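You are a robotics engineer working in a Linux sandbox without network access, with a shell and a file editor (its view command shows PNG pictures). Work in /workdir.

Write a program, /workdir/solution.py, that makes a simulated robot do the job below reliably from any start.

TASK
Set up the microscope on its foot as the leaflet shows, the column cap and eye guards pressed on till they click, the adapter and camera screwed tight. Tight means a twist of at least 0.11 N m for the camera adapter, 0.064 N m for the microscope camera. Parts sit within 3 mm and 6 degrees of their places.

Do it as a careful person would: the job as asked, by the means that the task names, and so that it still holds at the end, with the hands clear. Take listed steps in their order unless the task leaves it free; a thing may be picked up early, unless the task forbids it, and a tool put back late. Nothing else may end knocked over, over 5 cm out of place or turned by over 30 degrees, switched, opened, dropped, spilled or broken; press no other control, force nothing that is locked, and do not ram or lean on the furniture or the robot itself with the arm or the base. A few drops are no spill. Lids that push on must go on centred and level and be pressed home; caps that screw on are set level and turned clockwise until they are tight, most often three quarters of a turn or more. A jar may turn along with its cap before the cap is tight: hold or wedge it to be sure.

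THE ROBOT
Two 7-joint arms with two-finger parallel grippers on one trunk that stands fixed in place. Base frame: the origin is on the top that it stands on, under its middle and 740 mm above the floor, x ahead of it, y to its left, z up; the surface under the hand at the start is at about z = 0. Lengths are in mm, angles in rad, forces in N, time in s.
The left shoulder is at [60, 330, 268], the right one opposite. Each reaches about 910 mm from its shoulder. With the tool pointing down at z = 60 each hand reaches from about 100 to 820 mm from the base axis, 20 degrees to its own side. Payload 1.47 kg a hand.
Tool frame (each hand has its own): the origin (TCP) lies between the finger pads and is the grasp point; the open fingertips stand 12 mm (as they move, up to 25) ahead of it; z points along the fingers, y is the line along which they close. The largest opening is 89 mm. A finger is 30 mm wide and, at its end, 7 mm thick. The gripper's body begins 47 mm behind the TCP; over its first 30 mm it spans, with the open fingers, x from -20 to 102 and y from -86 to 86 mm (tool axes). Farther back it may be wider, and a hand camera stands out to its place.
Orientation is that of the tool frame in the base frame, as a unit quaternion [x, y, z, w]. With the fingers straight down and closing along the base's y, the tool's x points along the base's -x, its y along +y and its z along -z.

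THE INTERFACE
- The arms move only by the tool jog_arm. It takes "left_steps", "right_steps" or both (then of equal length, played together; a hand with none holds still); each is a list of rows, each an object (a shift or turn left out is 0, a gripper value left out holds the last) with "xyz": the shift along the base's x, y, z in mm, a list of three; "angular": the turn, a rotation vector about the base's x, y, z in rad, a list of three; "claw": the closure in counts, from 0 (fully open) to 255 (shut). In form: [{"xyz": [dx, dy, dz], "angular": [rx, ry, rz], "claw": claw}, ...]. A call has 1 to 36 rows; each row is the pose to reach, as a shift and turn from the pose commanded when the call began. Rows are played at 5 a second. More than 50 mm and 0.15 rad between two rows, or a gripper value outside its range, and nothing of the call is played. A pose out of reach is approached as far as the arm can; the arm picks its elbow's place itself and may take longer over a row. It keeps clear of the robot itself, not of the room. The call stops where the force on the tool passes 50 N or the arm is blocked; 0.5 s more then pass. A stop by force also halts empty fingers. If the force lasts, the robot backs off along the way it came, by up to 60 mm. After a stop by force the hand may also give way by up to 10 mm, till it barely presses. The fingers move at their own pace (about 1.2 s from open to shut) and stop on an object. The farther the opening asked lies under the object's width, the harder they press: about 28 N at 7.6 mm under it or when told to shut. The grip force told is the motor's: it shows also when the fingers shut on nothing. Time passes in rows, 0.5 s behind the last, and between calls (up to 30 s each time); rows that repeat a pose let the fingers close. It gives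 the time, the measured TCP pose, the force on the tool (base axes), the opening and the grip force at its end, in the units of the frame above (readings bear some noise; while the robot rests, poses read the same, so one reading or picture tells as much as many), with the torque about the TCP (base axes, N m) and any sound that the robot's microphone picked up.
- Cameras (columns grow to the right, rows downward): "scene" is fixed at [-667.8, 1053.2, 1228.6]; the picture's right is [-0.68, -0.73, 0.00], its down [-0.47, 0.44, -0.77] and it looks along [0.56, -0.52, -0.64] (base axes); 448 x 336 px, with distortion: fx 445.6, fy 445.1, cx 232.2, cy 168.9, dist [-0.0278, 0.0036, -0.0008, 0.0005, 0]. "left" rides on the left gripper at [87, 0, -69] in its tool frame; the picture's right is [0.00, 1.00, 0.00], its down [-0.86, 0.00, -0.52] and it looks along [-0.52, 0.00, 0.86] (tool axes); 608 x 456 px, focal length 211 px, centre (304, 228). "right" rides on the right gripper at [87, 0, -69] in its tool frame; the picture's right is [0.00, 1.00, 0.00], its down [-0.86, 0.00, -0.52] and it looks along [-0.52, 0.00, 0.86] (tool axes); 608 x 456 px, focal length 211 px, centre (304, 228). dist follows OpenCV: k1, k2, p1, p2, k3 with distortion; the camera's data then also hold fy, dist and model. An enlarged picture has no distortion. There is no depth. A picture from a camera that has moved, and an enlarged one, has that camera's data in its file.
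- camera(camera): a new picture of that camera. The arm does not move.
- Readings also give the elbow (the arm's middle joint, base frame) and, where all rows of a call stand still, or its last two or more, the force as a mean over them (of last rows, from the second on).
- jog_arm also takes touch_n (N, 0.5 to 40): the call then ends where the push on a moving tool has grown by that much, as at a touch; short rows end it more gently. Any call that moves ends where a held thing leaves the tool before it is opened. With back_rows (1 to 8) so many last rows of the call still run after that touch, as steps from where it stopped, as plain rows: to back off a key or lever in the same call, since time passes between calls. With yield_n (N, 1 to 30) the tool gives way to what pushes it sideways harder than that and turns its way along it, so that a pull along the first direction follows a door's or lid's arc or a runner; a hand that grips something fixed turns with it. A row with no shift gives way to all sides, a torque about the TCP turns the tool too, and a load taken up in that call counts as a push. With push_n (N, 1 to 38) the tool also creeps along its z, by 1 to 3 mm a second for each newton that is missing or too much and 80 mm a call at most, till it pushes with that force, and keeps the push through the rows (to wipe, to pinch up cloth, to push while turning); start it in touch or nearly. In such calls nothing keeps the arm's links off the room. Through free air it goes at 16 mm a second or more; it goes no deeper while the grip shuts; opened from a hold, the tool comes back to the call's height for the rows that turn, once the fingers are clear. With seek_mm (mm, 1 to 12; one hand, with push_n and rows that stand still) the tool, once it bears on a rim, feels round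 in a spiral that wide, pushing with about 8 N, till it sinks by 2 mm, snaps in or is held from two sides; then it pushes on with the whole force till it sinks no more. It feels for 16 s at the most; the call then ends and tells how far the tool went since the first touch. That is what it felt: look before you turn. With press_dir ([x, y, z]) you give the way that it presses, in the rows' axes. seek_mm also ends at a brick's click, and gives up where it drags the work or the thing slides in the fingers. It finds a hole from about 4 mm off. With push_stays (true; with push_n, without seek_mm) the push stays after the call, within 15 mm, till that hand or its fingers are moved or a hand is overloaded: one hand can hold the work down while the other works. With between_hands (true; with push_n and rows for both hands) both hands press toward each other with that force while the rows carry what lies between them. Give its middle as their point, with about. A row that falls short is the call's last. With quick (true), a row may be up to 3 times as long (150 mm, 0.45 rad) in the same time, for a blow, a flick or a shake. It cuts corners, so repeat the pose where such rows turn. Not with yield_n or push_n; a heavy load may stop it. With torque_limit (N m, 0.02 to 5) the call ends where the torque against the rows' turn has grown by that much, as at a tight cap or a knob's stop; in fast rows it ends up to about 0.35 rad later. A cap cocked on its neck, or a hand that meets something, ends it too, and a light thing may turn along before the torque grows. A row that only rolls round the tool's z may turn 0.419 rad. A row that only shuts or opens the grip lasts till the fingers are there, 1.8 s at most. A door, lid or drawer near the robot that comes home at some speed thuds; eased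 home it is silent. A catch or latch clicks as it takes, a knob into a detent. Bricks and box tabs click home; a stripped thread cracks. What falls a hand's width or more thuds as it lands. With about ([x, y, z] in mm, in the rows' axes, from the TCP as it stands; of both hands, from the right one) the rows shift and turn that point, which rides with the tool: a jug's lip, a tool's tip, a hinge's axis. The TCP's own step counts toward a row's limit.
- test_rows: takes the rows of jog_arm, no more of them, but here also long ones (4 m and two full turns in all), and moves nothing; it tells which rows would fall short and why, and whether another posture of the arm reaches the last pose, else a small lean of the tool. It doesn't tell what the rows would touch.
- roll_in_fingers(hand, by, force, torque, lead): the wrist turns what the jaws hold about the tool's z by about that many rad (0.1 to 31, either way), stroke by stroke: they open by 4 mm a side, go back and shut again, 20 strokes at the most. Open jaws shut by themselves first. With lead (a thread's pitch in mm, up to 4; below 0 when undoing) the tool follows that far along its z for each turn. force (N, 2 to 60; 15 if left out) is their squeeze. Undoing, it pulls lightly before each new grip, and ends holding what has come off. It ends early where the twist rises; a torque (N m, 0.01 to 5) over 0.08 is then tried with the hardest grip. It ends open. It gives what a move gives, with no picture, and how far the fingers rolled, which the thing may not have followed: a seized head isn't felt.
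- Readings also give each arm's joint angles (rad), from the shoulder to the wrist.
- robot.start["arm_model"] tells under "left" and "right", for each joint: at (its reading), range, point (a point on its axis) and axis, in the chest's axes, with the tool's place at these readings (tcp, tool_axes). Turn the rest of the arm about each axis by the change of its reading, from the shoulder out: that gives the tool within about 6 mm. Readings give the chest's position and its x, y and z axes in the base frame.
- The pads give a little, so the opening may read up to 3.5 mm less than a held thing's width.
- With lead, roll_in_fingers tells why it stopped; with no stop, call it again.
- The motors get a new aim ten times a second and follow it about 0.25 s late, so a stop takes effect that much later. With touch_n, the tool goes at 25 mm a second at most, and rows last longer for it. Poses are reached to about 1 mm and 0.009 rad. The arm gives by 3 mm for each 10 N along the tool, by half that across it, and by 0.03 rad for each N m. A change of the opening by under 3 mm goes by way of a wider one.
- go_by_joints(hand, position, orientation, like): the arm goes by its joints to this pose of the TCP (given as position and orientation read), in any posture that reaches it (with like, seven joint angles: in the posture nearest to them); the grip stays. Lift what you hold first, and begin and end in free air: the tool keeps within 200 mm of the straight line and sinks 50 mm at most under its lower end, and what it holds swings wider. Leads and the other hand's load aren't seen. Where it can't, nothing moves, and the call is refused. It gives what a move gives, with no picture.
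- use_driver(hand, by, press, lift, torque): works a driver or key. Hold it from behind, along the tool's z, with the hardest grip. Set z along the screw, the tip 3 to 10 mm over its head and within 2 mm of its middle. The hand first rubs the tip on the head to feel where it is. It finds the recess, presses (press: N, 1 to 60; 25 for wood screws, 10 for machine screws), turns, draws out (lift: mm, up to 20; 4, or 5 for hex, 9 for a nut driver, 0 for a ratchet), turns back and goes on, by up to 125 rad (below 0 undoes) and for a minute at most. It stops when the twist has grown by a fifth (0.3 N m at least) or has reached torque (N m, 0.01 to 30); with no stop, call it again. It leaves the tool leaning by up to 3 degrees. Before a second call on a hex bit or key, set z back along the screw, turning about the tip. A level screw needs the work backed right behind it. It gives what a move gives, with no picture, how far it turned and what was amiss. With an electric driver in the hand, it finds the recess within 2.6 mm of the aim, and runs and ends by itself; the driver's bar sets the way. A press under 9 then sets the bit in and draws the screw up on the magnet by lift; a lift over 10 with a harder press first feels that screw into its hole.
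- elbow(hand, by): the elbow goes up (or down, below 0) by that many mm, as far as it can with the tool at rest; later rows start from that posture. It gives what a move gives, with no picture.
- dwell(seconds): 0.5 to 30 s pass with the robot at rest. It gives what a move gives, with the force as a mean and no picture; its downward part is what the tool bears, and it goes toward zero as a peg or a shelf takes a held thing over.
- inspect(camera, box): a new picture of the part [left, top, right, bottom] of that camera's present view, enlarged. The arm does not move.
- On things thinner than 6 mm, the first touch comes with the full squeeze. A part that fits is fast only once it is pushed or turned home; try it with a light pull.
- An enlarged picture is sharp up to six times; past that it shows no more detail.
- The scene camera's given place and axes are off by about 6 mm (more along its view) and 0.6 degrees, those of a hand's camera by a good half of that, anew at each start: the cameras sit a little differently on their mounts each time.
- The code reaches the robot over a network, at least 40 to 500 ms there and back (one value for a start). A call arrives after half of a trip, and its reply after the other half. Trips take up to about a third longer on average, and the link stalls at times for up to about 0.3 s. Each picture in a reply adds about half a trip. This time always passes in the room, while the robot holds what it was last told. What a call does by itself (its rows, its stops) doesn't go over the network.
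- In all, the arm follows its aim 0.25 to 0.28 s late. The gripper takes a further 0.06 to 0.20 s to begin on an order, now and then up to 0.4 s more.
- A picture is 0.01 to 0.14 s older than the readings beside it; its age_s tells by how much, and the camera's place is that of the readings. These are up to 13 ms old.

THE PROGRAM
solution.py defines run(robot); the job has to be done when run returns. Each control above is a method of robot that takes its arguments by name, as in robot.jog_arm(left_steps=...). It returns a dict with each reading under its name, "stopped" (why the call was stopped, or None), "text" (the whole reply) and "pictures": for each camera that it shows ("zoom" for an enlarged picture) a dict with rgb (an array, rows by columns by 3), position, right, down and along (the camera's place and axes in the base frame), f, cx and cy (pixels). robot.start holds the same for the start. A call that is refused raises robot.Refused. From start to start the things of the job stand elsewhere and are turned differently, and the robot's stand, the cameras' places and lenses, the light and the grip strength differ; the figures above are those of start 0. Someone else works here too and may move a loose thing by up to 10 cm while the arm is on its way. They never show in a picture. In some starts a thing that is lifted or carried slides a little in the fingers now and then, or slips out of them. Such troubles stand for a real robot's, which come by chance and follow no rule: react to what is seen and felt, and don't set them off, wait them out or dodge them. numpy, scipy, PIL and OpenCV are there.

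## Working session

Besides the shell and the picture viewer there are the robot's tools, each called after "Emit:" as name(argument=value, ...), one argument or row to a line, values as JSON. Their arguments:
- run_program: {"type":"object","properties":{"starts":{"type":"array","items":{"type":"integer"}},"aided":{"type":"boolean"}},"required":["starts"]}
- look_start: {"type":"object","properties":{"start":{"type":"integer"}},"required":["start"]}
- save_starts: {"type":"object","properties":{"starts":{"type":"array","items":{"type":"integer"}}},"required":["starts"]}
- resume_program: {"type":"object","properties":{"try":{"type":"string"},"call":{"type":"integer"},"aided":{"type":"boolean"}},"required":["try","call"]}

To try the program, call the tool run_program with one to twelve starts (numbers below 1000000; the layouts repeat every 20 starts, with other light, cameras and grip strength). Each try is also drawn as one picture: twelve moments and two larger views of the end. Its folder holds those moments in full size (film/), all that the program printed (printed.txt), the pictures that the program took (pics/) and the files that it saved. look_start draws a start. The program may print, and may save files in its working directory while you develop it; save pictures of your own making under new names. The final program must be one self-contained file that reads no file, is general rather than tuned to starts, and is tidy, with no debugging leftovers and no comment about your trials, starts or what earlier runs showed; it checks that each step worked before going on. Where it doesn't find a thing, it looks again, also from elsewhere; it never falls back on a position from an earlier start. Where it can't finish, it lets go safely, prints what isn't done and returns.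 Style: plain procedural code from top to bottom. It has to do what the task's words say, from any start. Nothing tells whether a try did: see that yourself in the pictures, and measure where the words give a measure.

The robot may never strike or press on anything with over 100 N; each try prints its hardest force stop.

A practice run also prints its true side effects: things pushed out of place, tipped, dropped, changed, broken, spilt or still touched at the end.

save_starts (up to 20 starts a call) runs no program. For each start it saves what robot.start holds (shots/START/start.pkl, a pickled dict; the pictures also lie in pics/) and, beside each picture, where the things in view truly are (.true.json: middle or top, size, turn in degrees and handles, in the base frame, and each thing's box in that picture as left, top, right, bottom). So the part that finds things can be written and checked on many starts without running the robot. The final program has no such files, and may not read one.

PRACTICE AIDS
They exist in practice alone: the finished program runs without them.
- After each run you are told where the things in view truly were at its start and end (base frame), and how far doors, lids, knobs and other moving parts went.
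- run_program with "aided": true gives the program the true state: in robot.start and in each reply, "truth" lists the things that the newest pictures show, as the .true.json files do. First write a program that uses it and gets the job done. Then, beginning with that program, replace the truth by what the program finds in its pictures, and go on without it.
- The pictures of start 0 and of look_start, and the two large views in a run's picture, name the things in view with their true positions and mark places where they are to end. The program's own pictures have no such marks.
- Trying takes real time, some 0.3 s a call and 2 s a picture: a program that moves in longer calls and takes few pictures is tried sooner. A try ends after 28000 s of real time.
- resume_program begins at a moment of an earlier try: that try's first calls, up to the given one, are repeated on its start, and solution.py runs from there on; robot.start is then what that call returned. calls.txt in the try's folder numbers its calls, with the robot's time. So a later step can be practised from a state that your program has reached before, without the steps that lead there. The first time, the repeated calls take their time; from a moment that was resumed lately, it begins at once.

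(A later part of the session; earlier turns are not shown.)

```bash
cd /workdir && wc -l src/*.py && cat src/10_geometry.py src/20_parts.py
```

```text
   71 src/10_geometry.py
  110 src/20_parts.py
  431 src/30_vision.py
  127 src/40_arms.py
  123 src/50_room.py
  301 src/60_plan.py
  269 src/70_look.py
  325 src/80_job.py
 1757 total
import functools
import itertools

import cv2
import numpy as np
from scipy.spatial import ConvexHull
from scipy.spatial.transform import Rotation


# ------------------------------------------------------------------ frames

UP = np.array([0, 0, 1.])


def frame(x=0., y=0., z=0., yaw=0., pitch=0., roll=0.):
    """A pose as a 4 x 4 matrix, from mm and degrees."""
    T = np.eye(4)
    T[:3, :3] = Rotation.from_euler('ZYX', [yaw, pitch, roll], degrees=True).as_matrix()
    T[:3, 3] = x, y, z
    return T


def nudge(step):
    """A pose from a shift and a rotation vector."""
    T = np.eye(4)
    T[:3, :3] = cv2.Rodrigues(np.array(step[3:6], float))[0]
    T[:3, 3] = step[:3]
    return T


def turn_of(T):
    return Rotation.from_matrix(T[:3, :3]).as_rotvec()


def inv(T):
    return np.linalg.inv(T)


def step_to(A, B):
    """The shift and rotation vector that lead from one pose to another, in the first one's frame."""
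    return np.append(inv(A)[:3] @ B[:, 3], turn_of(inv(A) @ B))


def turned(pose, count):
    """A pose turned about its own z to so many even steps."""
    return pose @ np.array([frame(yaw=yaw) for yaw in np.arange(0, 360, 360 / count)])


def carry(T, points):
    points = np.asarray(points, float)
    return cv2.transform(points.reshape(-1, 1, 3), T[:3]).reshape(points.shape) if points.size else points


def shifted(T, by):
    U = T.copy()
    U[..., :3, 3] += by
    return U


def norm(v):
    return np.sqrt(np.einsum('...i,...i', v, v))


def unit(v):
    return v / (norm(v)[..., None] + 1e-12)


def apart(A, B):
    """Distance in mm and angle in degrees between two poses."""
    return norm(A[:3, 3] - B[:3, 3]), np.degrees(norm(turn_of(inv(A) @ B)))


# ------------------------------------------------------------------ shapes

def outline(w, d, r, z):
    """36 points round a rectangle with rounded corners."""
    angle = (np.arange(4)[:, None] + np.linspace(0, 1, 9)) * np.pi / 2
    r = np.clip(r, 0.05, min(w, d) / 2 - 1e-3)
    x = np.array([[1], [-1], [-1], [1]]) * (w / 2 - r) + r * np.cos(angle)
    y = np.array([[1], [1], [-1], [-1]]) * (d / 2 - r) + r * np.sin(angle)
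    return np.stack([x.ravel(), y.ravel(), np.full(36, float(z))], 1)


def block(shade, w, d, r, z0, z1, top=0., bottom=0., hole=None, at=np.eye(4)):
    """A rounded prism with bevels at its top and bottom, and points along its facets' edges.

    hole is (width, depth, corner radius, lead-in), open at the top.
    """
    rings = [(w - 2 * bottom, d - 2 * bottom, r - bottom, z0)] if bottom else []
    rings += [(w, d, r, z0 + bottom), (w, d, r, z1 - top)]
    if top:
        rings.append((w - 2 * top, d - 2 * top, r - top, z1))
    hull = np.concatenate([outline(*ring)[::2] for ring in rings])
    if hole:
        hw, hd, hr, lead = hole
        rings += [(hw + 2 * lead, hd + 2 * lead, hr + lead, z1), (hw, hd, hr, z1 - lead), (hw, hd, hr, z0)]
    corners = np.array([outline(*ring) for ring in rings])
    along, up = np.roll(corners, -1, 1) - corners, corners[1:] - corners[:-1]
    sides = unit(np.cross(along[:-1] + along[1:], up))
    flat = np.broadcast_to([0., 0., 1.], (1, 36, 3))
    facets = np.concatenate([-flat, sides, flat])
    start, step, one, other = (np.concatenate(pair).reshape(-1, 3) for pair in (
        (corners, corners[:-1]), (along, up), (facets[:-1], sides), (facets[1:], np.roll(sides, 1, 1))))
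    counts = (norm(step) / 2 + np.arange(len(step)) * 0.618 % 1).astype(int) * (norm(step) > 0.1)
    k = np.repeat(np.arange(len(step)), counts)
    share = (np.concatenate([np.arange(count) for count in counts]) + 0.5) / counts[k]
    points, turn = start[k] + share[:, None] * step[k], at[:3, :3].T
    ring = np.concatenate([np.arange(len(rings)), np.arange(1, len(rings))]).repeat(36)[k]
    return {'shade': shade, 'into': inv(at), 'size': (w, d, r, z0, z1), 'hole': hole, 'hull': carry(at, hull),
            'points': carry(at, points), 'tangents': unit(step[k]) @ turn, 'facets': (one[k] @ turn, other[k] @ turn),
            'in hole': (ring == len(rings) - 1) & bool(hole)}


def disc(shade, d, z0, z1, top=0., bottom=0., bore=None, at=np.eye(4)):
    """A round block; bore is (diameter, lead-in)."""
    return block(shade, d, d, d / 2, z0, z1, top, bottom, bore and (bore[0], bore[0], bore[0] / 2, bore[1]), at)


def rod(shade, d, start, end, top=0.):
    at = frame(*start)
    at[:3, :3] = Rotation.align_vectors([np.subtract(end, start)], [[0, 0, 1]])[0].as_matrix()
    return disc(shade, d, 0, norm(np.subtract(end, start)), top, at=at)


def distance_to(shape, points):
    """Signed distance from points to a shape's blocks, their holes filled."""
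    nearest = np.inf
    for solid in shape:
        w, d, r, z0, z1 = solid['size']
        local = carry(solid['into'], points)
        flat = np.abs(local[..., :2]) - [w / 2 - r, d / 2 - r]
        side = norm(np.maximum(flat, 0)) + np.minimum(flat.max(-1), 0) - r
        end = np.maximum(z0 - local[..., 2], local[..., 2] - z1)
        outside = np.hypot(np.maximum(side, 0), np.maximum(end, 0))
        nearest = np.minimum(nearest, outside + np.minimum(np.maximum(side, end), 0))
    return nearest


# The parts, each upright with its origin under the feature that it is fitted by.
BOTH = (1, -1)
TUBES = [frame(side * 31, -41, 60.4, roll=35) for side in BOTH]
SHAPES = {
    'foot': [block('white', 164, 220, 20, 0, 18, 2),
             block('white', 53, 43, 6, 18, 78, hole=(36.6, 26.6, 0.3, 2), at=frame(y=80)),
             block('black', 90, 64, 3, 18, 20, hole=(81, 55, 0.3, 0.5), at=frame(y=-15))]
    + [block('metal', 8, 14, 1, 18, 31.3, 1, at=frame(side * 64, -15)) for side in BOTH],
    'clamp': [block('yellow', 80, 54, 3, 0, 12.5, 1, 1)]
    + [block('black', 10, 42.5, 1, 12.5, 15, at=frame(side * 31.4)) for side in BOTH]
    + [block('black', 10, 6, 1, 12.5, 15, at=frame(i * 23.2, j * 18.4)) for i in BOTH for j in BOTH],
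    'board': [block('green', 52, 30, 1.5, 0, 1.6), block('metal', 19, 24, 0.3, 1.6, 3, at=frame(-13.5)),
              block('black', 12, 12, 0.2, 1.6, 2.6, at=frame(9))],
    'lamp': [block('black', 25.4, 31.4, 5, 0, 23, 1.5), rod('metal', 6.2, (0, 0, 23), (-3.9, 0, 43)),
             rod('metal', 6.2, (-3.9, 0, 43), (-0.9, 0, 57.2)), rod('metal', 6.2, (-0.9, 0, 57.2), (8.3, 0, 62.7)),
             rod('black', 15, (8.3, 0, 62.7), (22.5, 0, 51.6))],
    'column': [block('steel', 36, 26, 2, 0, 184, 1.5, 1.5), disc('metal', 14, 184, 194, 1.5),
               block('black', 5, 26.4, 0.2, 20, 170)],
    'sleeve': [block('blue', 46.8, 36.8, 4.3, 0, 36, hole=(36.8, 26.8, 0.3, 1.6))],
    'bracket': [block('white', 50.8, 40.4, 5, 0, 64, hole=(36.8, 26.6, 0.3, 0.1)),
                block('white', 44.3, 44.6, 3, 0, 44, 2, at=frame(y=-44)),
                disc('white', 65.8, 0, 14.2, bore=(48, 2), at=frame(y=-95))]
    + [rod('black', 34.5, (side * 22, -42, 24), (side * 37.7, -42, 24), 2) for side in BOTH],
    'cap': [disc('black', 30, 0, 14, 2.7), disc('black', 14.4, -0.05, 0)],
    'zoom': [block('white', 54, 56, 7, 26.7, 83, 1.5, 1), disc('black', 46.6, 0, 26.7),
             block('metal', 32, 24, 2, 83, 96, 1.8)]
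    + [rod('black', 24, (side * 27, 0, 42.4), (side * 37, 0, 42.4), 1.5) for side in BOTH],
    'head': [block('black', 53.8, 55.6, 3, 0, 15.3), block('white', 54, 72, 7, 15.3, 47.8, 3.9, 2, at=frame(y=8.3)),
             disc('metal', 22, 47.8, 55, 1.5, at=frame(y=22.4)), disc('black', 15.7, 55, 55.2, at=frame(y=22.4))]
    + [disc('black', 31.9, -22.9, 0, bore=(23.6, 1.5), at=tube) for tube in TUBES]
    + [disc('white', 38, -44, -22.9, 2.8, 3, at=tube) for tube in TUBES],
    'eyepiece': [disc('metal', 23, 0, 20, 0, 0.8), disc('black', 30.2, 20, 44, 0.8, 0.8),
                 disc('black', 26, 44, 49, 1.5), disc('lens', 17.6, 49, 49.2)],
    'guard': [disc('black', 35, 0, 14, bore=(26.6, 2.2))],
    'adapter': [disc('metal', 32, 0, 30, 1.5), disc('black', 23.8, 30, 34.5, 1), disc('metal', 22.4, -0.05, 0)],
    'camera': [disc('black', 34, 0, 8, bore=(24.4, 0.1)), block('blue', 46, 46, 5, 8, 40, 1.5, 1.5)],
}

# How many turns about its axis leave a part looking the same.
SYMMETRY = {'foot': 1, 'clamp': 2, 'board': 1, 'lamp': 1, 'column': 2, 'sleeve': 2, 'bracket': 1, 'cap': 24,
            'zoom': 2, 'head': 1, 'eyepiece': 24, 'guard': 24, 'adapter': 24, 'camera': 4}

REVERSIBLE = ('sleeve', 'guard')      # the same at both ends
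```

```bash
cd /workdir && cat src/30_vision.py
```

```text
# ------------------------------------------------------------------ pictures

HANDS = ('left', 'right')
SEEN = 0.55         # the share of a part's outline that has to be found in a picture
MOUNT = frame(87, 0, -69, yaw=90, roll=-31.16)
mounts = {}         # each hand camera's pose in its tool frame
table_tints = {}    # the table's tint in each hand camera
templates = {}      # colour samples of the parts, by kind, rest and direction of view

# Brightness, blueness and greenness, as logarithms relative to the table.
COLOURS = {'table': ((-0.25, 0.35), (-0.06, 0.05), (-0.04, 0.04)),
           'light': ((-0.2, 2), (0.09, 0.35), (-0.12, 0.02)),
           'grey': ((-0.75, 2), (-0.07, 0.35), (-0.12, 0.04)),
           'dull': ((-0.85, -0.15), (-0.07, 0.14), (-0.07, 0.04)),
           'black': ((-9, -0.52), (-0.4, 0.4), (-0.15, 0.15)),
           'blue': ((-9, 2), (0.38, 9), (-9, 0.04)),
           'green': ((-9, 0.2), (0.12, 9), (0.04, 9)),
           'yellow': ((-0.9, 2), (-9, -0.25), (0.06, 9))}
# The colour that each shade shows on top and on the side.
LOOKS = {'white': ('light', 'grey'), 'metal': ('light', 'grey'), 'steel': ('light', 'dull'), 'lens': ('blue', 'black')}
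SLABS = np.array([[np.cos(k * np.pi / 8), np.sin(k * np.pi / 8), 0] for k in range(8)] + [[0, 0, 1]])


def finger_tip(gap):
    """How far the fingertips stand ahead of the TCP."""
    return np.sqrt(54.7 ** 2 - (gap / 2 - 9.4) ** 2) - 30


@functools.cache
def arm_bases():
    """The arms' pedestals and the post between them."""
    pedestals = [disc('white', d, 0, z, at=frame(*shoulder(hand)[:2])) for hand in HANDS for d, z in ((126, 10), (95, 330))]
    return pedestals + [disc('black', 100, 0, 110, at=frame(-10)), rod('black', 60, (0, 0, 100), (-165, 0, 730))]


@functools.cache
def gripper_shape(gap):
    tip = finger_tip(gap)
    shape = [block('black', 48, 106, 8, -80, -42), block('black', 70, 106, 20, -260, -80),
             block('black', 26, 34, 1, -125, -80, at=frame(-47)), block('black', 38, 34, 1, -125, -62, at=frame(91))]
    for side in BOTH:
        shape += [block('black', 31, 9, 1, tip - 42, tip, at=frame(y=side * (gap / 2 + 4.5))),
                  block('black', 22, 15, 1, tip - 50, tip - 10, at=frame(y=side * (gap / 2 + 9))),
                  block('black', 24, 26, 1, 0, 52, at=frame(0, side * (gap / 2 + 4), tip - 44, roll=-side * 141))]
    return shape


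def view_of(hand, picture, position, gap):
    """A hand camera's picture with the tool's pose at that moment."""
    axes = np.column_stack([picture['right'], picture['down'], picture['along']])
    tool = frame(*position)
    tool[:3, :3] = Rotation.from_matrix(axes).as_matrix() @ MOUNT[:3, :3].T
    return {'hand': hand, 'tool': tool, 'gripper': gripper_shape(round(gap)), 'f': picture['f'],
            'centre': np.array([picture['cx'], picture['cy']]) - 0.5,
            'image': cv2.GaussianBlur(picture['rgb'].astype(np.float32), (0, 0), 0.7)}


def camera_pose(view):
    return view['tool'] @ mounts[view['hand']]


def project(view, points):
    """Pixels and depths of points in the base frame."""
    x, y, depth = np.moveaxis(carry(inv(camera_pose(view)), points), -1, 0)
    depth = np.maximum(depth, 1)
    return np.stack([x * view['f'] / depth + view['centre'][0], y * view['f'] / depth + view['centre'][1]], -1), depth


def rays(view, stride=1):
    """For each pixel, the point 1 mm ahead of the camera that it shows."""
    rows, columns = view['image'].shape[:2]
    pixels = np.stack(np.meshgrid(np.arange(0, columns, stride), np.arange(0, rows, stride)), -1)
    return carry(camera_pose(view), np.insert((pixels - view['centre']) / view['f'], 2, 1, -1))


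def span(start, along, w, d, r, z0, z1):
    """Where rays enter and leave a prism, as shares of their length; start and along are taken across the slabs."""
    half = np.append(np.abs(SLABS[:8, :2]) @ [w / 2 - r, d / 2 - r] + r, (z1 - z0) / 2)
    centre, reach = (SLABS[:, 2] * (z0 + z1) / 2 - start)[:, None] / along, half[:, None] / np.abs(along)
    return (centre - reach).max(0), (centre + reach).min(0)


def strikes(shape, eye, points, grow=0.):
    """For each block and each ray from the eye to a point, at what share of the ray they meet."""
    shares, sights = [], (points - eye).reshape(-1, 3).T
    for solid in shape:
        start, along = SLABS @ carry(solid['into'], eye), SLABS @ solid['into'][:3, :3] @ sights + 1e-9
        w, d, r, z0, z1 = solid['size']
        near, far = span(start, along, w + 2 * grow, d + 2 * grow, r, z0 - grow, z1 + grow)
        if solid['hole']:
            hw, hd, hr, _ = solid['hole']
            enters, leaves = span(start, along, hw - 2 * grow, hd - 2 * grow, hr - max(grow, 0), z0 - 9, z1 + 9)
            near = np.where(enters <= near, np.maximum(near, leaves), near)
        shares.append(np.where((near < far) & (near > 0), near, np.inf).reshape(points.shape[:-1]))
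    return np.array(shares)


def tints(view):
    red, green, blue = np.moveaxis(np.log(view['image'] + 4), 2, 0)
    return np.stack([red, blue - red, green - (red + blue) / 2], -1)


def learn_table_tint(hand, views):
    """Takes the commonest tint on the plane just before the robot as the table's."""
    samples = []
    for view in views:
        eye, ahead = camera_pose(view)[:3, 3], rays(view, 4)[:65]
        x = eye[0] + (ahead[..., 0] - eye[0]) * eye[2] / (eye[2] - ahead[..., 2])
        samples.append(tints(view)[::4, ::4][:65][(x > 50) & (x < 450)])
    samples = np.concatenate(samples)
    counts, edges = np.histogram(samples[:, 1], np.arange(-1, 1, 0.04))
    table_tints[hand] = np.median(samples[np.abs(samples[:, 1] - edges[counts.argmax()] - 0.02) < 0.05], 0)


def colours(view, *names):
    """How well each pixel fits one of these colours, from 0 to 1; 'open' is where the robot hides nothing."""
    if 'colours' not in view:
        tint = tints(view) - table_tints[view['hand']].astype(np.float32)
        plain = tint[::4, ::4][(np.abs(tint[::4, ::4]) < [0.5, 0.04, 0.03]).all(-1)]
        if len(plain) > 500:
            tint -= np.percentile(plain, [60, 50, 50], 0).diagonal()
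        fits = {'open': 1}
        for name, ranges in COLOURS.items():
            fits[name] = np.prod([np.clip(np.minimum(plane - low, high - plane) / soft + 0.5, 0, 1) for plane, (low, high), soft
                                  in zip(cv2.split(tint), ranges, (0.2, 0.04, 0.03))], 0)
        fits['grey'] *= 1 - 0.8 * fits['table']
        fits['dull'] *= 1 - 0.8 * fits['table']
        ahead, camera = rays(view, 4), camera_pose(view)
        shares = np.vstack([strikes(view['gripper'], mounts[view['hand']][:3, 3], carry(inv(view['tool']), ahead), 2),
                            strikes(arm_bases(), camera[:3, 3], ahead)])
        unhidden = cv2.resize(np.float32(np.isinf(shares).all(0)), tint.shape[1::-1])
        view['colours'] = {name: np.uint8(255 * unhidden * fit) for name, fit in fits.items()}
    return np.max([view['colours'][name] for name in names], 0) / np.float32(255)


def sample(plane, pixels, outside=0.):
    """A picture's values at pixels, which are given as rows by columns by 2."""
    pixels = pixels.astype(np.float32)
    return np.concatenate([cv2.remap(plane, pixels[k:k + 30000], None, cv2.INTER_LINEAR, borderValue=outside)
                           for k in range(0, len(pixels), 30000)])


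def pick(planes, which, pixels):
    """The values nearest to pixels in a stack of pictures that have a blank rim of one pixel."""
    u, v = np.clip(pixels[..., 0] + 1.5, 0, 609).astype(int), np.clip(pixels[..., 1] + 1.5, 0, 457).astype(int)
    return planes.ravel()[(which * 458 + v) * 610 + u]


# ------------------------------------------------------------------ finding parts by their colours

@functools.cache
def corners(kind):
    return np.concatenate([solid['hull'] for solid in SHAPES[kind]])


@functools.cache
def middle(kind):
    return (corners(kind).min(0) + corners(kind).max(0)) / 2


@functools.cache
def radius(kind):
    return norm(corners(kind) - middle(kind)).max()


@functools.cache
def mass_centre(kind):
    sizes = np.array([solid['size'] for solid in SHAPES[kind]])
    return np.average([solid['hull'].mean(0) for solid in SHAPES[kind]], 0, sizes[:, 0] * sizes[:, 1] * (sizes[:, 4] - sizes[:, 3]))


@functools.cache
def rests(kind):
    """The poses in which a part can stand or lie on a level surface, upright first."""
    points = corners(kind) - mass_centre(kind)
    faces = ConvexHull(points).equations
    rocked = frame(roll=10) @ turned(np.eye(4), 120)
    poses = [np.eye(4)]
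    for *down, offset in faces[np.argsort(-faces[:, 3])]:
        pose = np.eye(4)
        pose[:3, :3] = Rotation.align_vectors([[0, 0, -1]], [down])[0].as_matrix()
        stable = (points @ (rocked @ pose)[:, 2, :3].T).min(0).max() < offset + 0.05
        new = all((turned(pose, SYMMETRY[kind])[:, 2] @ other[2]).max() < 0.95 for other in poses)
        if stable and new and not (kind in REVERSIBLE and pose[2, 2] < -0.5):
            poses.append(pose)
    return [shifted(pose, [0, 0, -carry(pose, corners(kind))[:, 2].min()]) for pose in poses]


def own_colours(kind):
    return {name for solid in SHAPES[kind] for name in LOOKS.get(solid['shade'], [solid['shade']])}


def template(kind, rest, bearing, slope):
    """Points on and just round a resting part as seen from one direction, with the colour due at each."""
    key = kind, rest.round(2).tobytes(), bearing, slope
    if key not in templates:
        shape, size = SHAPES[kind], radius(kind) + 6
        towards = inv(rest) @ frame(*carry(rest, middle(kind)), yaw=bearing, pitch=slope)
        eye = carry(towards, [0, 0, 350])
        chance = np.random.default_rng(0)
        ends = carry(towards, chance.uniform(-size, size, (1500, 3)) * [1, 1, 0])
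        shares = strikes(shape, eye, ends)
        grown = strikes(shape, eye, ends, 2.5 + size / 12).min(0)
        around_it = np.isfinite(grown) & np.isinf(strikes(shape, eye, ends, 1.5).min(0))
        hit = np.isfinite(shares.min(0))
        points = eye + (ends - eye) * np.where(hit, shares.min(0), np.minimum(grown, 2))[:, None]
        on_top = distance_to(shape, points + rest[2, :3]) - distance_to(shape, points) > 0.6
        looks = np.array([LOOKS.get(solid['shade'], (solid['shade'],) * 2) for solid in shape])
        due = np.array([[list(COLOURS).index(name) for name in look] for look in looks])[shares.argmin(0), 1 - on_top]
        weights = hit / np.sqrt(np.bincount(due[hit], minlength=len(COLOURS))[due] + 5)
        weights = 0.65 * weights / weights.sum() + 0.35 * around_it / around_it.sum()
        order = np.argsort(due * hit, kind='stable')
        picks = order[np.searchsorted(np.cumsum(weights[order]), (np.arange(128) * 0.618 + 0.004) % 1)]
        templates[key] = carry(rest, points[picks]), (due * hit)[picks]
    return templates[key]


def likeness_in(view, kind, rest, places, samples):
    """The summed colour fit and the number of visible samples, for a resting part at each place (x, y, yaw)."""
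    if view.get('sought') != kind:
        planes = [colours(view, name) for name in (*COLOURS, 'open')]
        planes[0] = np.maximum(planes[0], 0.75 * (planes[-1] - colours(view, *own_colours(kind))))
        view.update(sought=kind, planes=np.array([np.pad(np.uint8(255 * plane), 1) for plane in planes]))
    planes = view['planes']
    sight = camera_pose(view)[:3, 3] - np.insert(places[:, :2], 2, carry(rest, middle(kind))[2], 1)
    bearings = np.round((np.degrees(np.arctan2(sight[:, 1], sight[:, 0])) - places[:, 2]) / 20).astype(int) % 18
    slopes = np.round(np.degrees(np.arccos(unit(sight)[:, 2])) / 15).astype(int)
    bins, which = np.unique(slopes * 18 + bearings * (slopes > 0), return_inverse=True)
    found = [template(kind, rest, 20 * (k % 18), 15 * (k // 18)) for k in bins]
    points, due = (np.array([entry[k][:samples] for entry in found]).take(which, 0) for k in (0, 1))
    flat = (points[..., 0] + 1j * points[..., 1]) * np.exp(1j * np.radians(places[:, 2:]))
    pixels, _ = project(view, np.stack([flat.real + places[:, :1], flat.imag + places[:, 1:2], points[..., 2]], -1))
    return pick(planes, due, pixels).mean(1) / 255, pick(planes, len(COLOURS), pixels).mean(1) / 255


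def sharpness(view, points):
    """The pixels of points, and a view's weight for them: high when they are near, 0 when out of the picture."""
    pixels, depth = project(view, points)
    inside = (np.abs(pixels[..., 0] - 304) < 340) & (np.abs(pixels[..., 1] - 228) < 260)
    return pixels, inside * (depth < 700) * np.minimum(view['f'] / depth, 1) ** 2


def likeness(views, kind, rest, places, samples=128):
    """How well the colours fit a part that rests at each of these places (x, y, yaw), from 0 to 1."""
    total, weight = np.full(len(places), 0.005), np.full(len(places), 0.02)
    for view in views:
        _, share = sharpness(view, np.insert(places[:, :2], 2, carry(rest, middle(kind))[2], 1))
        seen = share > 0
        if seen.any():
            fit, visible = likeness_in(view, kind, rest, places[seen], samples)
            total[seen] += share[seen] * fit * visible
            weight[seen] += share[seen] * visible ** 2
    return total / weight


def coverage(views, names, points):
    """How far points show one of these colours, as a mean over the views that see them."""
    total, weight = 0, 0.02
    for view in views:
        pixels, share = sharpness(view, points)
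        total = total + share * sample(colours(view, *names), pixels)
        weight = weight + share * sample(colours(view, 'open'), pixels)
    return total / weight


def spot(views, kind, rest, region, known=()):
    """The likeliest poses of a resting part in a region (x0, x1, y0, y1) and beside known things, as (likeness, pose)."""
    size = radius(kind)
    pace = 1.5 + size / 14
    rest = shifted(rest, -carry(rest, middle(kind)) * [1, 1, 0])
    cells = np.stack(np.meshgrid(np.arange(*region[:2], pace), np.arange(*region[2:], pace)), -1)
    centres = np.insert(cells, 2, carry(rest, middle(kind))[2], -1)
    own = coverage(views, own_colours(kind), centres)
    bare = cv2.blur(coverage(views, ['table'], centres * [1, 1, 0]), (int(2.6 * size / pace) | 1,) * 2)
    on_foot = carry(rest, corners(kind))[:, 2].min() > 15
    centres = centres[(cv2.blur(own, (9, 9)) > 0.4) & (on_foot | (bare > 0.08))]
    for thing in known:
        centres = centres[distance_to(SHAPES[thing['kind']], carry(inv(thing['pose']), centres + [0, 0, 5])) > 4]
    yaws = np.arange(0, 360 / SYMMETRY[kind] if rest[2, 2] > 0.99 else 360, 15)
    places = np.column_stack([np.repeat(centres[:, :2], len(yaws), 0), np.tile(yaws, len(centres))])
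    for samples, keep in ((10, 5000), (40, 600), (128, 600)):
        scores = [likeness(views, kind, rest, part, samples) for part in np.array_split(places, len(places) * samples // 60000 + 1)]
        places = places[np.argsort(-np.concatenate(scores))[:keep]]
    steps = np.array(list(itertools.product((0, -1, 1), repeat=3))) * [pace, pace, 12 * (len(yaws) > 1)]
    spots = []
    while len(places) and len(spots) < 8:
        best = places[0]
        places = places[norm(places[:, :2] - best[:2]) > 0.6 * size]
        for share in (0.6, 0.4, 0.2):
            scores = likeness(views, kind, rest, best + share * steps)
            best = best + share * steps[scores.argmax()]
        spots.append((scores.max(), frame(best[0], best[1], 0, best[2]) @ rest))
    return sorted(spots, key=lambda entry: -entry[0])


# ------------------------------------------------------------------ measuring parts by their edges

def visible_edges(view, kind, pose, others):
    """Points and tangents, in the part's frame, of the outlines and creases that a view should show."""
    shape = SHAPES[kind]
    eye = carry(inv(pose), camera_pose(view)[:3, 3])
    points, tangents, owners, rims = [], [], [], []
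    for k, solid in enumerate(shape):
        one, other = solid['facets']
        front = [((eye - solid['points']) * facet).sum(1) > 0 for facet in (one, other)]
        keep = (front[0] != front[1]) | front[0] & ((one * other).sum(1) < 0.85)
        points.append(solid['points'][keep])
        tangents.append(solid['tangents'][keep])
        owners.append(np.where(solid['in hole'][keep], -1, k))
        rims.append((front[0] != front[1])[keep])
    points, tangents, owners, rims = map(np.concatenate, (points, tangents, owners, rims))
    hidden = ((strikes(shape, eye, points, -0.2) < 0.999) & (np.arange(len(shape))[:, None] != owners)).any(0)
    blockers = [(SHAPES[name], place, -0.3) for name, place in others] + [(view['gripper'], view['tool'], 0.5)]
    for blocker, place, grow in blockers:
        into = inv(place) @ pose
        hidden |= (strikes(blocker, carry(into, eye), carry(into, points), grow) < 0.999).any(0)
    hidden |= (np.abs(project(view, carry(pose, points))[0] - [304, 228]) > [298, 222]).any(1)
    return points[~hidden], tangents[~hidden], rims[~hidden]


def edges_in_picture(view, pose, points, tangents):
    """Pixels, depths and normals of a part's edge points."""
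    pixels, depth = project(view, carry(pose, points))
    return pixels, depth, unit(project(view, carry(pose, points + 0.1 * tangents))[0] - pixels)[:, ::-1] * [-1, 1]


def nearest_edges(view, pixels, normals, reach):
    """How far along its normal the picture's edge lies from each pixel, and how distinct it is."""
    steps = np.arange(-int(reach) - 3, int(reach) + 4)
    tangents = normals[:, ::-1] * [-1, 1]
    profile = sum(sample(view['image'], (pixels + side * tangents)[:, None] + normals[:, None] * steps[:, None])
                  for side in (-1.5, 0, 1.5)) / 3
    slope = norm(profile[:, 2:] - profile[:, :-2])
    contrast = (slope / (profile[:, 1:-1].mean(2) + 40))[:, 1:-1]
    peaks = (slope[:, 1:-1] >= slope[:, :-2]) & (slope[:, 1:-1] > slope[:, 2:]) & (contrast > 0.035)
    merit = peaks * np.sqrt(contrast) * np.exp(-1.2 * (steps[2:-2] / reach) ** 2)
    row, k = np.arange(len(pixels)), merit.argmax(1)
    before, at, after = slope[row, k], slope[row, k + 1], slope[row, k + 2]
    offsets = steps[2:-2][k] + np.clip((before - after) / np.minimum(2 * (before - 2 * at + after), -1e-6), -1, 1)
    return offsets, (merit[row, k] > 0) * np.minimum(contrast[row, k] / 0.25, 1)


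def fit_edges(views, kind, pose, axes, spread, reach, others=(), calibrate=False):
    """Moves a part's pose till its edges lie on those in the views; gives it and the share of outline found.

    spread is how far the part may be off along and about the given axes, in mm and degrees.
    With calibrate, the places of the cameras on their mounts are fitted too.
    """
    mount_spread = np.array([3, 3, 3, 0.5, 0.5, 0.5]) * (1 if calibrate else 1e-6)
    spread = np.concatenate([spread, mount_spread, mount_spread]) * np.tile(np.repeat([1, np.pi / 180], 3), 3)
    state, start = np.zeros(18), pose
    if calibrate:
        state[6:] = np.ravel([step_to(MOUNT, mounts[hand]) for hand in HANDS])
    views = [view for view in views if norm(project(view, carry(pose, middle(kind)))[0] - [304, 228]) < 700]
    for count, step_reach in enumerate(np.append(np.geomspace(reach, 0.8, 7), [0.7, 0.6])):
        normal, pull, found = np.diag(spread ** -2.), -state / spread ** 2, []
        if count % 3 == 0:
            edges = [visible_edges(view, kind, pose, others) for view in views]
        for view, (points, tangents, rims) in zip(views, edges):
            if len(points) < 8:
                continue
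            pixels, depth, normals = edges_in_picture(view, pose, points, tangents)
            points, camera = carry(pose, points), camera_pose(view)
            scale = view['f'] / np.median(depth)
            offsets, weights = nearest_edges(view, pixels, normals, max(step_reach * scale, 1.5))
            found.append(((weights > 0.2) * np.exp(-(offsets / (0.9 + 0.3 * scale)) ** 2))[rims])
            weights = 0.3 * weights / (1 + (offsets / max(0.4 * step_reach * scale, 0.6)) ** 2) / (0.3 + 0.15 * scale) ** 2
            local = carry(inv(camera), points)
            rate = np.column_stack([normals, -(normals * local[:, :2]).sum(1) / depth]) * view['f'] / depth[:, None]
            along_axes = rate @ camera[:3, :3].T @ axes[:3, :3]
            jacobian = np.zeros((len(points), 18))
            jacobian[:, :6] = np.hstack([along_axes, np.cross(carry(inv(axes), points) - state[:3], along_axes)])
            first = 6 + 6 * HANDS.index(view['hand'])
            jacobian[:, first:first + 6] = -np.hstack([rate, np.cross(local, rate)])
            normal += jacobian.T @ (jacobian * weights[:, None])
            pull += jacobian.T @ (weights * offsets)
        state += spread * np.linalg.solve(normal * np.outer(spread, spread), pull * spread)
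        pose = axes @ nudge(state[:6]) @ inv(axes) @ start
        if calibrate:
            mounts.update({hand: MOUNT @ nudge(state[6 + 6 * k:]) for k, hand in enumerate(HANDS)})
    found = np.concatenate(found + [np.zeros(3)])
    return pose, found.mean()


def fit_resting(views, kind, pose, reach, others=(), calibrate=False):
    """Fits a part that can only have slid or turned on the table."""
    axes = frame(*carry(pose, middle(kind)))
    return fit_edges(views, kind, pose, axes, [10, 10, 0.02, 0.01, 0.01, 10], reach, others, calibrate)


def edge_strengths(view):
    """For each of eight directions, how distinct an edge runs across it at each pixel."""
    if 'edges' not in view:
        image = view['image']
        down, right = np.gradient(image, axis=(0, 1)) / (image.mean(2, keepdims=True) + 40)
        across = np.array([norm(right * x + down * y) for x, y, _ in np.float32(SLABS[:8])])
        view['edges'] = np.clip((across - np.roll(across, 4, 0)) / 0.06, 0, 1)
    return view['edges']


def hunt_edges(view, kind, pose, axes, spread, others=()):
    """Like fit_edges, for a part that may be off by more than its edges lie apart: tries many poses first."""
    points, tangents, rims = visible_edges(view, kind, pose, others)
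    if len(points) < 8:
        return pose, 0.
    chance, weights = np.random.default_rng(0), 1. + 2 * rims
    picks = chance.choice(len(points), 150, p=weights / weights.sum())
    _, depth, normals = edges_in_picture(view, pose, points[picks], tangents[picks])
    directions = np.round(np.arctan2(normals[:, 1], normals[:, 0]) * 8 / np.pi).astype(int) % 8
    points = carry(inv(axes) @ pose, points[picks])
    limits = np.multiply(spread, np.repeat([1, np.pi / 180], 3))
    steps = chance.normal(size=(6000, 6)) * limits
    for slack in (1.2, 0.7, 0.4):
        size = int(slack * view['f'] / np.median(depth)) * 2 + 1
        planes = np.array([np.pad(cv2.blur(cv2.dilate(plane, np.ones((size, size))), (size, size)), 1)
                           for plane in edge_strengths(view)])
        scores = []
        for some in np.array_split(steps, 12):
            tried = points @ Rotation.from_rotvec(some[:, 3:]).as_matrix().swapaxes(1, 2) + some[:, None, :3]
            scores.append(pick(planes, directions, project(view, carry(axes, tried))[0]).mean(1))
        best = steps[np.argsort(0.004 * norm(steps / limits) ** 2 - np.concatenate(scores))[:100]]
        jitter = np.minimum(limits / 3, slack * np.repeat([1, 1 / radius(kind)], 3))
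        steps = np.vstack([best, best.repeat(30, 0) + chance.normal(size=(3000, 6)) * jitter])
    starts = [np.zeros(6)]
    for step in best:
        if len(starts) < 5 and norm((step - starts) / jitter).min() > 4:
            starts.append(step)
    fits = [fit_edges([view], kind, axes @ nudge(step) @ inv(axes) @ pose, axes, np.divide(spread, 2), 1.5, others)
            for step in starts]
    return fits[np.argmax([fit[1] - 0.004 * norm(step / limits) ** 2 for fit, step in zip(fits, starts)])]
```

```bash
cd /workdir && cat src/40_arms.py src/50_room.py
```

```text
# ------------------------------------------------------------------ arms

SIDE = {'left': 1, 'right': -1}
readings = {}       # the newest value of each reading


def measured(hand):
    T = np.eye(4)
    T[:3, :3] = Rotation.from_quat(readings[hand + '_orientation']).as_matrix()
    T[:3, 3] = readings[hand + '_position']
    return T


def other_hand(hand):
    return HANDS[1 - HANDS.index(hand)]


def shoulder(hand):
    return np.add(readings['arm_model'][hand]['point'][0], readings['chest position'])


def hanging(x, y, z, yaw):
    """The tool pointing down, with its camera looking toward yaw."""
    return frame(x, y, z, yaw, 180)


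def parking(hand):
    return hanging(240, SIDE[hand] * 620, 340, -SIDE[hand] * 90)


def parked(hand):
    return apart(measured(hand), parking(hand))[0] < 20


def posture(hand, T):
    """For a pose or a stack of poses: the joint angles with the elbow up (not a number if out of reach),
    and points along the underside of the forearm."""
    x, z = T[..., :3, 0], T[..., :3, 2]
    flange = T[..., :3, 3] - 247 * z - shoulder(hand)
    upper, lower, up = 293 + 52.5j, 342.5 - 77.5j, np.array([0, 0, 1.])
    forearm = unit(flange * [1, 1, 0])
    for _ in range(6):
        offset = unit(forearm - z * (forearm * z).sum(-1)[..., None])
        wrist = flange - 76 * offset
        outward = unit(wrist * [1, 1, 0])
        target = wrist[..., 2] + 1j * norm(wrist[..., :2])
        cosine = (abs(target) ** 2 - abs(upper) ** 2 - abs(lower) ** 2) / (2 * abs(upper * lower))
        elbow = np.arccos(np.clip(cosine, -1, 1)) + np.angle(upper / lower)
        lean = np.angle(target / (upper + lower * np.exp(1j * elbow)))
        forearm = outward * np.sin(lean + elbow)[..., None] + up * np.cos(lean + elbow)[..., None]
    hinge, level = np.cross(offset, z), np.cross(up, outward)

    def angle(a, b, axis):
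        return SIDE[hand] * np.arctan2((np.cross(a, b) * axis).sum(-1), (a * b).sum(-1))

    joints = [angle([1, 0, 0], outward, -up), lean, 0 * lean, elbow, angle(level, hinge, -forearm),
              np.arccos((forearm * z).sum(-1)), angle(offset, x, -z)]
    underside = [shoulder(hand) + wrist - back * forearm + aside * level - [0, 0, 55 - abs(aside) / 2]
                 for back in range(-30, 240, 30) for aside in (-50, -25, 0, 25, 50)]
    return np.where(abs(cosine)[..., None] < 1, np.stack(joints, -1), np.nan), np.stack(underside, -2)


def strain(hand, T):
    """How awkward a pose is for an arm: near 0 when easy, infinite when out of reach."""
    joints = posture(hand, T)[0]
    slack = np.minimum(joints - [-2.2, -1.9, -3, 0.55, -2.7, 0.1, -2.9], [2.2, 1.95, 3, 3.26, 2.7, 3, 2.9] - joints)
    return np.where((slack > 0).all(-1), (np.maximum(0, 1 - slack / 0.6) ** 2).sum(-1), np.inf)


def line(A, B, pace=40., turn=7.):
    """Poses from A (left out) to B, one a row, at most so many mm and degrees apart."""
    distance, angle = apart(A, B)
    count = int(max(distance / pace, angle / turn)) + 1
    return [A @ nudge(step_to(A, B) * (k + 1) / count) for k in range(count)]


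def arc(hand, A, B):
    """Poses from A to B round the shoulder, turning the way that the last joint allows."""
    centre = shoulder(hand)
    (ax, ay, az), (bx, by, bz) = A[:3, 3] - centre, B[:3, 3] - centre
    start, swing = np.arctan2(ay, ax), np.arctan2(by, bx) - np.arctan2(ay, ax)
    roll = np.nan_to_num(posture(hand, B)[0][6] - readings[hand + '_joint angles'][6])
    yaw = np.degrees(swing + SIDE[hand] * roll)
    rest = turn_of(inv(A) @ frame(yaw=-yaw) @ B)
    ra, rb = np.hypot(ax, ay), np.hypot(bx, by)
    length = norm([swing * max(ra, rb), rb - ra, bz - az])
    count = int(max(length / 40, (abs(yaw) + np.degrees(norm(rest))) / 7)) + 1
    poses = []
    for s in np.linspace(0, 1, count + 1)[1:]:
        T = frame(yaw=yaw * s) @ A @ nudge(np.append([0, 0, 0], rest * s))
        radius, bearing = ra + (rb - ra) * s, start + swing * s
        T[:3, 3] = centre + [radius * np.cos(bearing), radius * np.sin(bearing), az + (bz - az) * s]
        poses.append(T)
    return poses


def rows_for(hand, poses, gap=None):
    """Poses as rows; a turn of more than half a circle stays one."""
    start, turn, rows = measured(hand), np.zeros(3), []
    claw = {} if gap is None else {'claw': int(np.clip(round(255 * (1 - gap / 89)), 0, 255))}
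    for T in poses:
        short = turn_of(T @ inv(start))
        turn = min(short, short - 2 * np.pi * unit(short), key=lambda option: norm(option - turn))
        rows.append({'xyz': (T - start)[:3, 3].tolist(), 'angular': turn.tolist(), **claw})
    return {hand + '_steps': rows}


def play(robot, hand, poses, gap=None, **options):
    """Plays poses as rows, with the fingers gap apart. True if the hand got to the last one without a stop."""
    while poses:
        poses = line(measured(hand), poses[0], 48, 8.4)[:-1] + poses
        chunk, poses = poses[:20], poses[20:]
        readings.update(robot.jog_arm(**rows_for(hand, chunk, gap), **options))
        distance, angle = apart(chunk[-1], measured(hand))
        if readings['stopped'] or distance > 8 or angle > 3:
            return False
    return True


def settle(robot, hand, goal, within=0.8):
    """Corrects a hand's pose till it reads within so many mm of a nearby goal."""
    for _ in range(3):
        distance, angle = apart(measured(hand), goal)
        if distance < within and angle < within:
            break
        play(robot, hand, line(measured(hand), goal))

# ------------------------------------------------------------------ what is where

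COUNTS = {'lamp': 2, 'eyepiece': 2, 'guard': 2}
STAND = 12          # the height of the block on which the board comes
GRID = np.stack(np.meshgrid(np.arange(-250, 900, 10.), np.arange(-1000, 1000, 10.), indexing='ij'), -1)
things = []         # each part found, with its kind and pose; a fitted one also has the part that it is on
built = []          # the foot and the parts fitted so far, in their order
room = {}           # the table's extent, and the heights of whatever else stands on it


def find_table(views):
    """Measures how far the bare table reaches; the wall rises at its far edge."""
    xs, ys = np.arange(-200, 900, 5), np.arange(-1000, 1000, 5)
    bare = coverage(views, ['table'], np.stack(np.meshgrid(xs, ys, [0]), -1)[:, :, 0]) > 0.6
    bare = cv2.morphologyEx(np.uint8(bare), cv2.MORPH_OPEN, np.ones((5, 5)))
    xs, ys = xs[bare.sum(0) > 25], ys[bare.sum(1) > 15]
    room['table'] = np.array([xs.min(), xs.max(), ys.min(), ys.max()])


def centre_of(thing):
    return carry(thing['pose'], middle(thing['kind']))


def skin(shape, every=7):
    """Sparse points along the edges of a shape."""
    return np.concatenate([solid['points'][::every] for solid in shape])


def overlaps(thing, other):
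    shape = SHAPES[thing['kind']]
    points = carry(thing['pose'], np.vstack([skin(shape)] + [solid['hull'].mean(0) for solid in shape]))
    return distance_to(SHAPES[other['kind']], carry(inv(other['pose']), points)).min() < -4


def loose(kind=None):
    return [thing for thing in things if 'on' not in thing and kind in (None, thing['kind'])]


def all_but(*some):
    return [thing for thing in things if all(thing is not one for one in some)]


def wanted(kind):
    return COUNTS.get(kind, 1) - sum(thing['kind'] == kind for thing in things)


def take_stock(views, least, yaws):
    """Adds the missing parts of whose outline the views show so much; where two claim one spot, the better fit wins."""
    claims = []
    for kind in filter(wanted, SHAPES):
        for score, pose in spot(views, kind, frame(z=STAND * (kind == 'board')), room['table'], things):
            if score > 0.55:
                fits = [fit_resting(views, kind, pose @ frame(yaw=yaw), 4) for yaw in yaws]
                pose, support = max(fits, key=lambda fit: fit[1])
                claims.append((score + support, support, {'kind': kind, 'pose': pose}))
    for merit, support, thing in sorted(claims, key=lambda claim: -claim[0]):
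        if support > least and wanted(thing['kind']) and not any(overlaps(thing, other) for other in things):
            things.append(thing)


def map_clutter(views):
    """Heights of all that is not a known part: space where no view sees the table behind it."""
    levels = np.arange(10, 300, 14.)
    free, foreign = np.zeros((2, len(levels), *GRID.shape[:2]), np.uint8)
    for view in views:
        table, eye, ahead = colours(view, 'table'), camera_pose(view)[:3, 3], rays(view, 4)
        x, y, _ = np.moveaxis(eye + (ahead - eye) * eye[2] / np.maximum(eye[2] - ahead[..., 2:], 1e-3), 2, 0)
        over_table = cv2.resize(np.float32((x > room['table'][0]) & (y > room['table'][2])), table.shape[::-1])
        strange = (colours(view, 'open') - table) * over_table
        for thing in things:
            for solid in SHAPES[thing['kind']]:
                pixels, depth = project(view, carry(thing['pose'], solid['hull']))
                if depth.min() > 20:
                    cv2.fillConvexPoly(strange, cv2.convexHull(np.int32(pixels)), 0)
        table, strange = cv2.erode(table, np.ones((3, 3))), cv2.erode(strange, np.ones((5, 5)))
        for k, level in enumerate(levels):
            pixels, _ = project(view, np.insert(GRID, 2, level, -1))
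            free[k] += sample(table, pixels) > 0.5
            foreign[k] += sample(strange, pixels) > 0.7
    solid = np.logical_and.accumulate(free == 0) & (foreign >= 2)
    room['clutter'] = (solid * (levels + 7)[:, None, None]).max(0)


def cell_of(points):
    cells = np.clip(np.round((points[..., :2] - GRID[0, 0]) / 10), 0, np.array(GRID.shape[:2]) - 1).astype(int)
    return cells[..., 0], cells[..., 1]


def skyline(obstacles):
    """Heights of the given things and the arms' bases, widened by a margin."""
    heights = np.zeros(GRID.shape[:2], np.float32)
    hulls = [carry(thing['pose'], solid['hull']) for thing in obstacles for solid in SHAPES[thing['kind']]]
    for hull in sorted(hulls + [solid['hull'] for solid in arm_bases()], key=lambda hull: hull[:, 2].max()):
        cv2.fillConvexPoly(heights, cv2.convexHull(np.int32(np.column_stack(cell_of(hull)[::-1]))), hull[:, 2].max())
    return cv2.dilate(heights, np.ones((3, 3)))


@functools.cache
def robot_beside(hand):
    """What a hand has to keep clear of on the robot; the parked left arm's shoulder juts out toward the work."""
    return arm_bases() + [disc('white', 200 if hand == 'left' else 310, 190, 560, at=frame(*shoulder(other_hand(hand))[:2]))]


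def clearance(shape, pose, way, obstacles):
    """The least distance from a shape to the given things and the wall, while it shifts by way."""
    shifts = np.linspace(0, 1, 4)[:, None, None] * way
    points = (carry(pose, skin(shape)) + shifts).reshape(-1, 3)
    least = room['table'][1] - points[:, 0].max()
    for thing in obstacles:
        near = points[norm(points - centre_of(thing)) < radius(thing['kind']) + 25]
        if len(near):
            other = SHAPES[thing['kind']]
            least = min(least, distance_to(other, carry(inv(thing['pose']), near)).min(),
                        distance_to(shape, carry(inv(pose), carry(thing['pose'], skin(other)) - shifts)).min())
    return least


def clutter_cost(points):
    """Grows with how deep points lie in the clutter."""
    depth = room['clutter'][cell_of(points)] - points[..., 2]
    return float(np.sqrt(np.clip(depth, 0, 60).mean(-1)).max())
```

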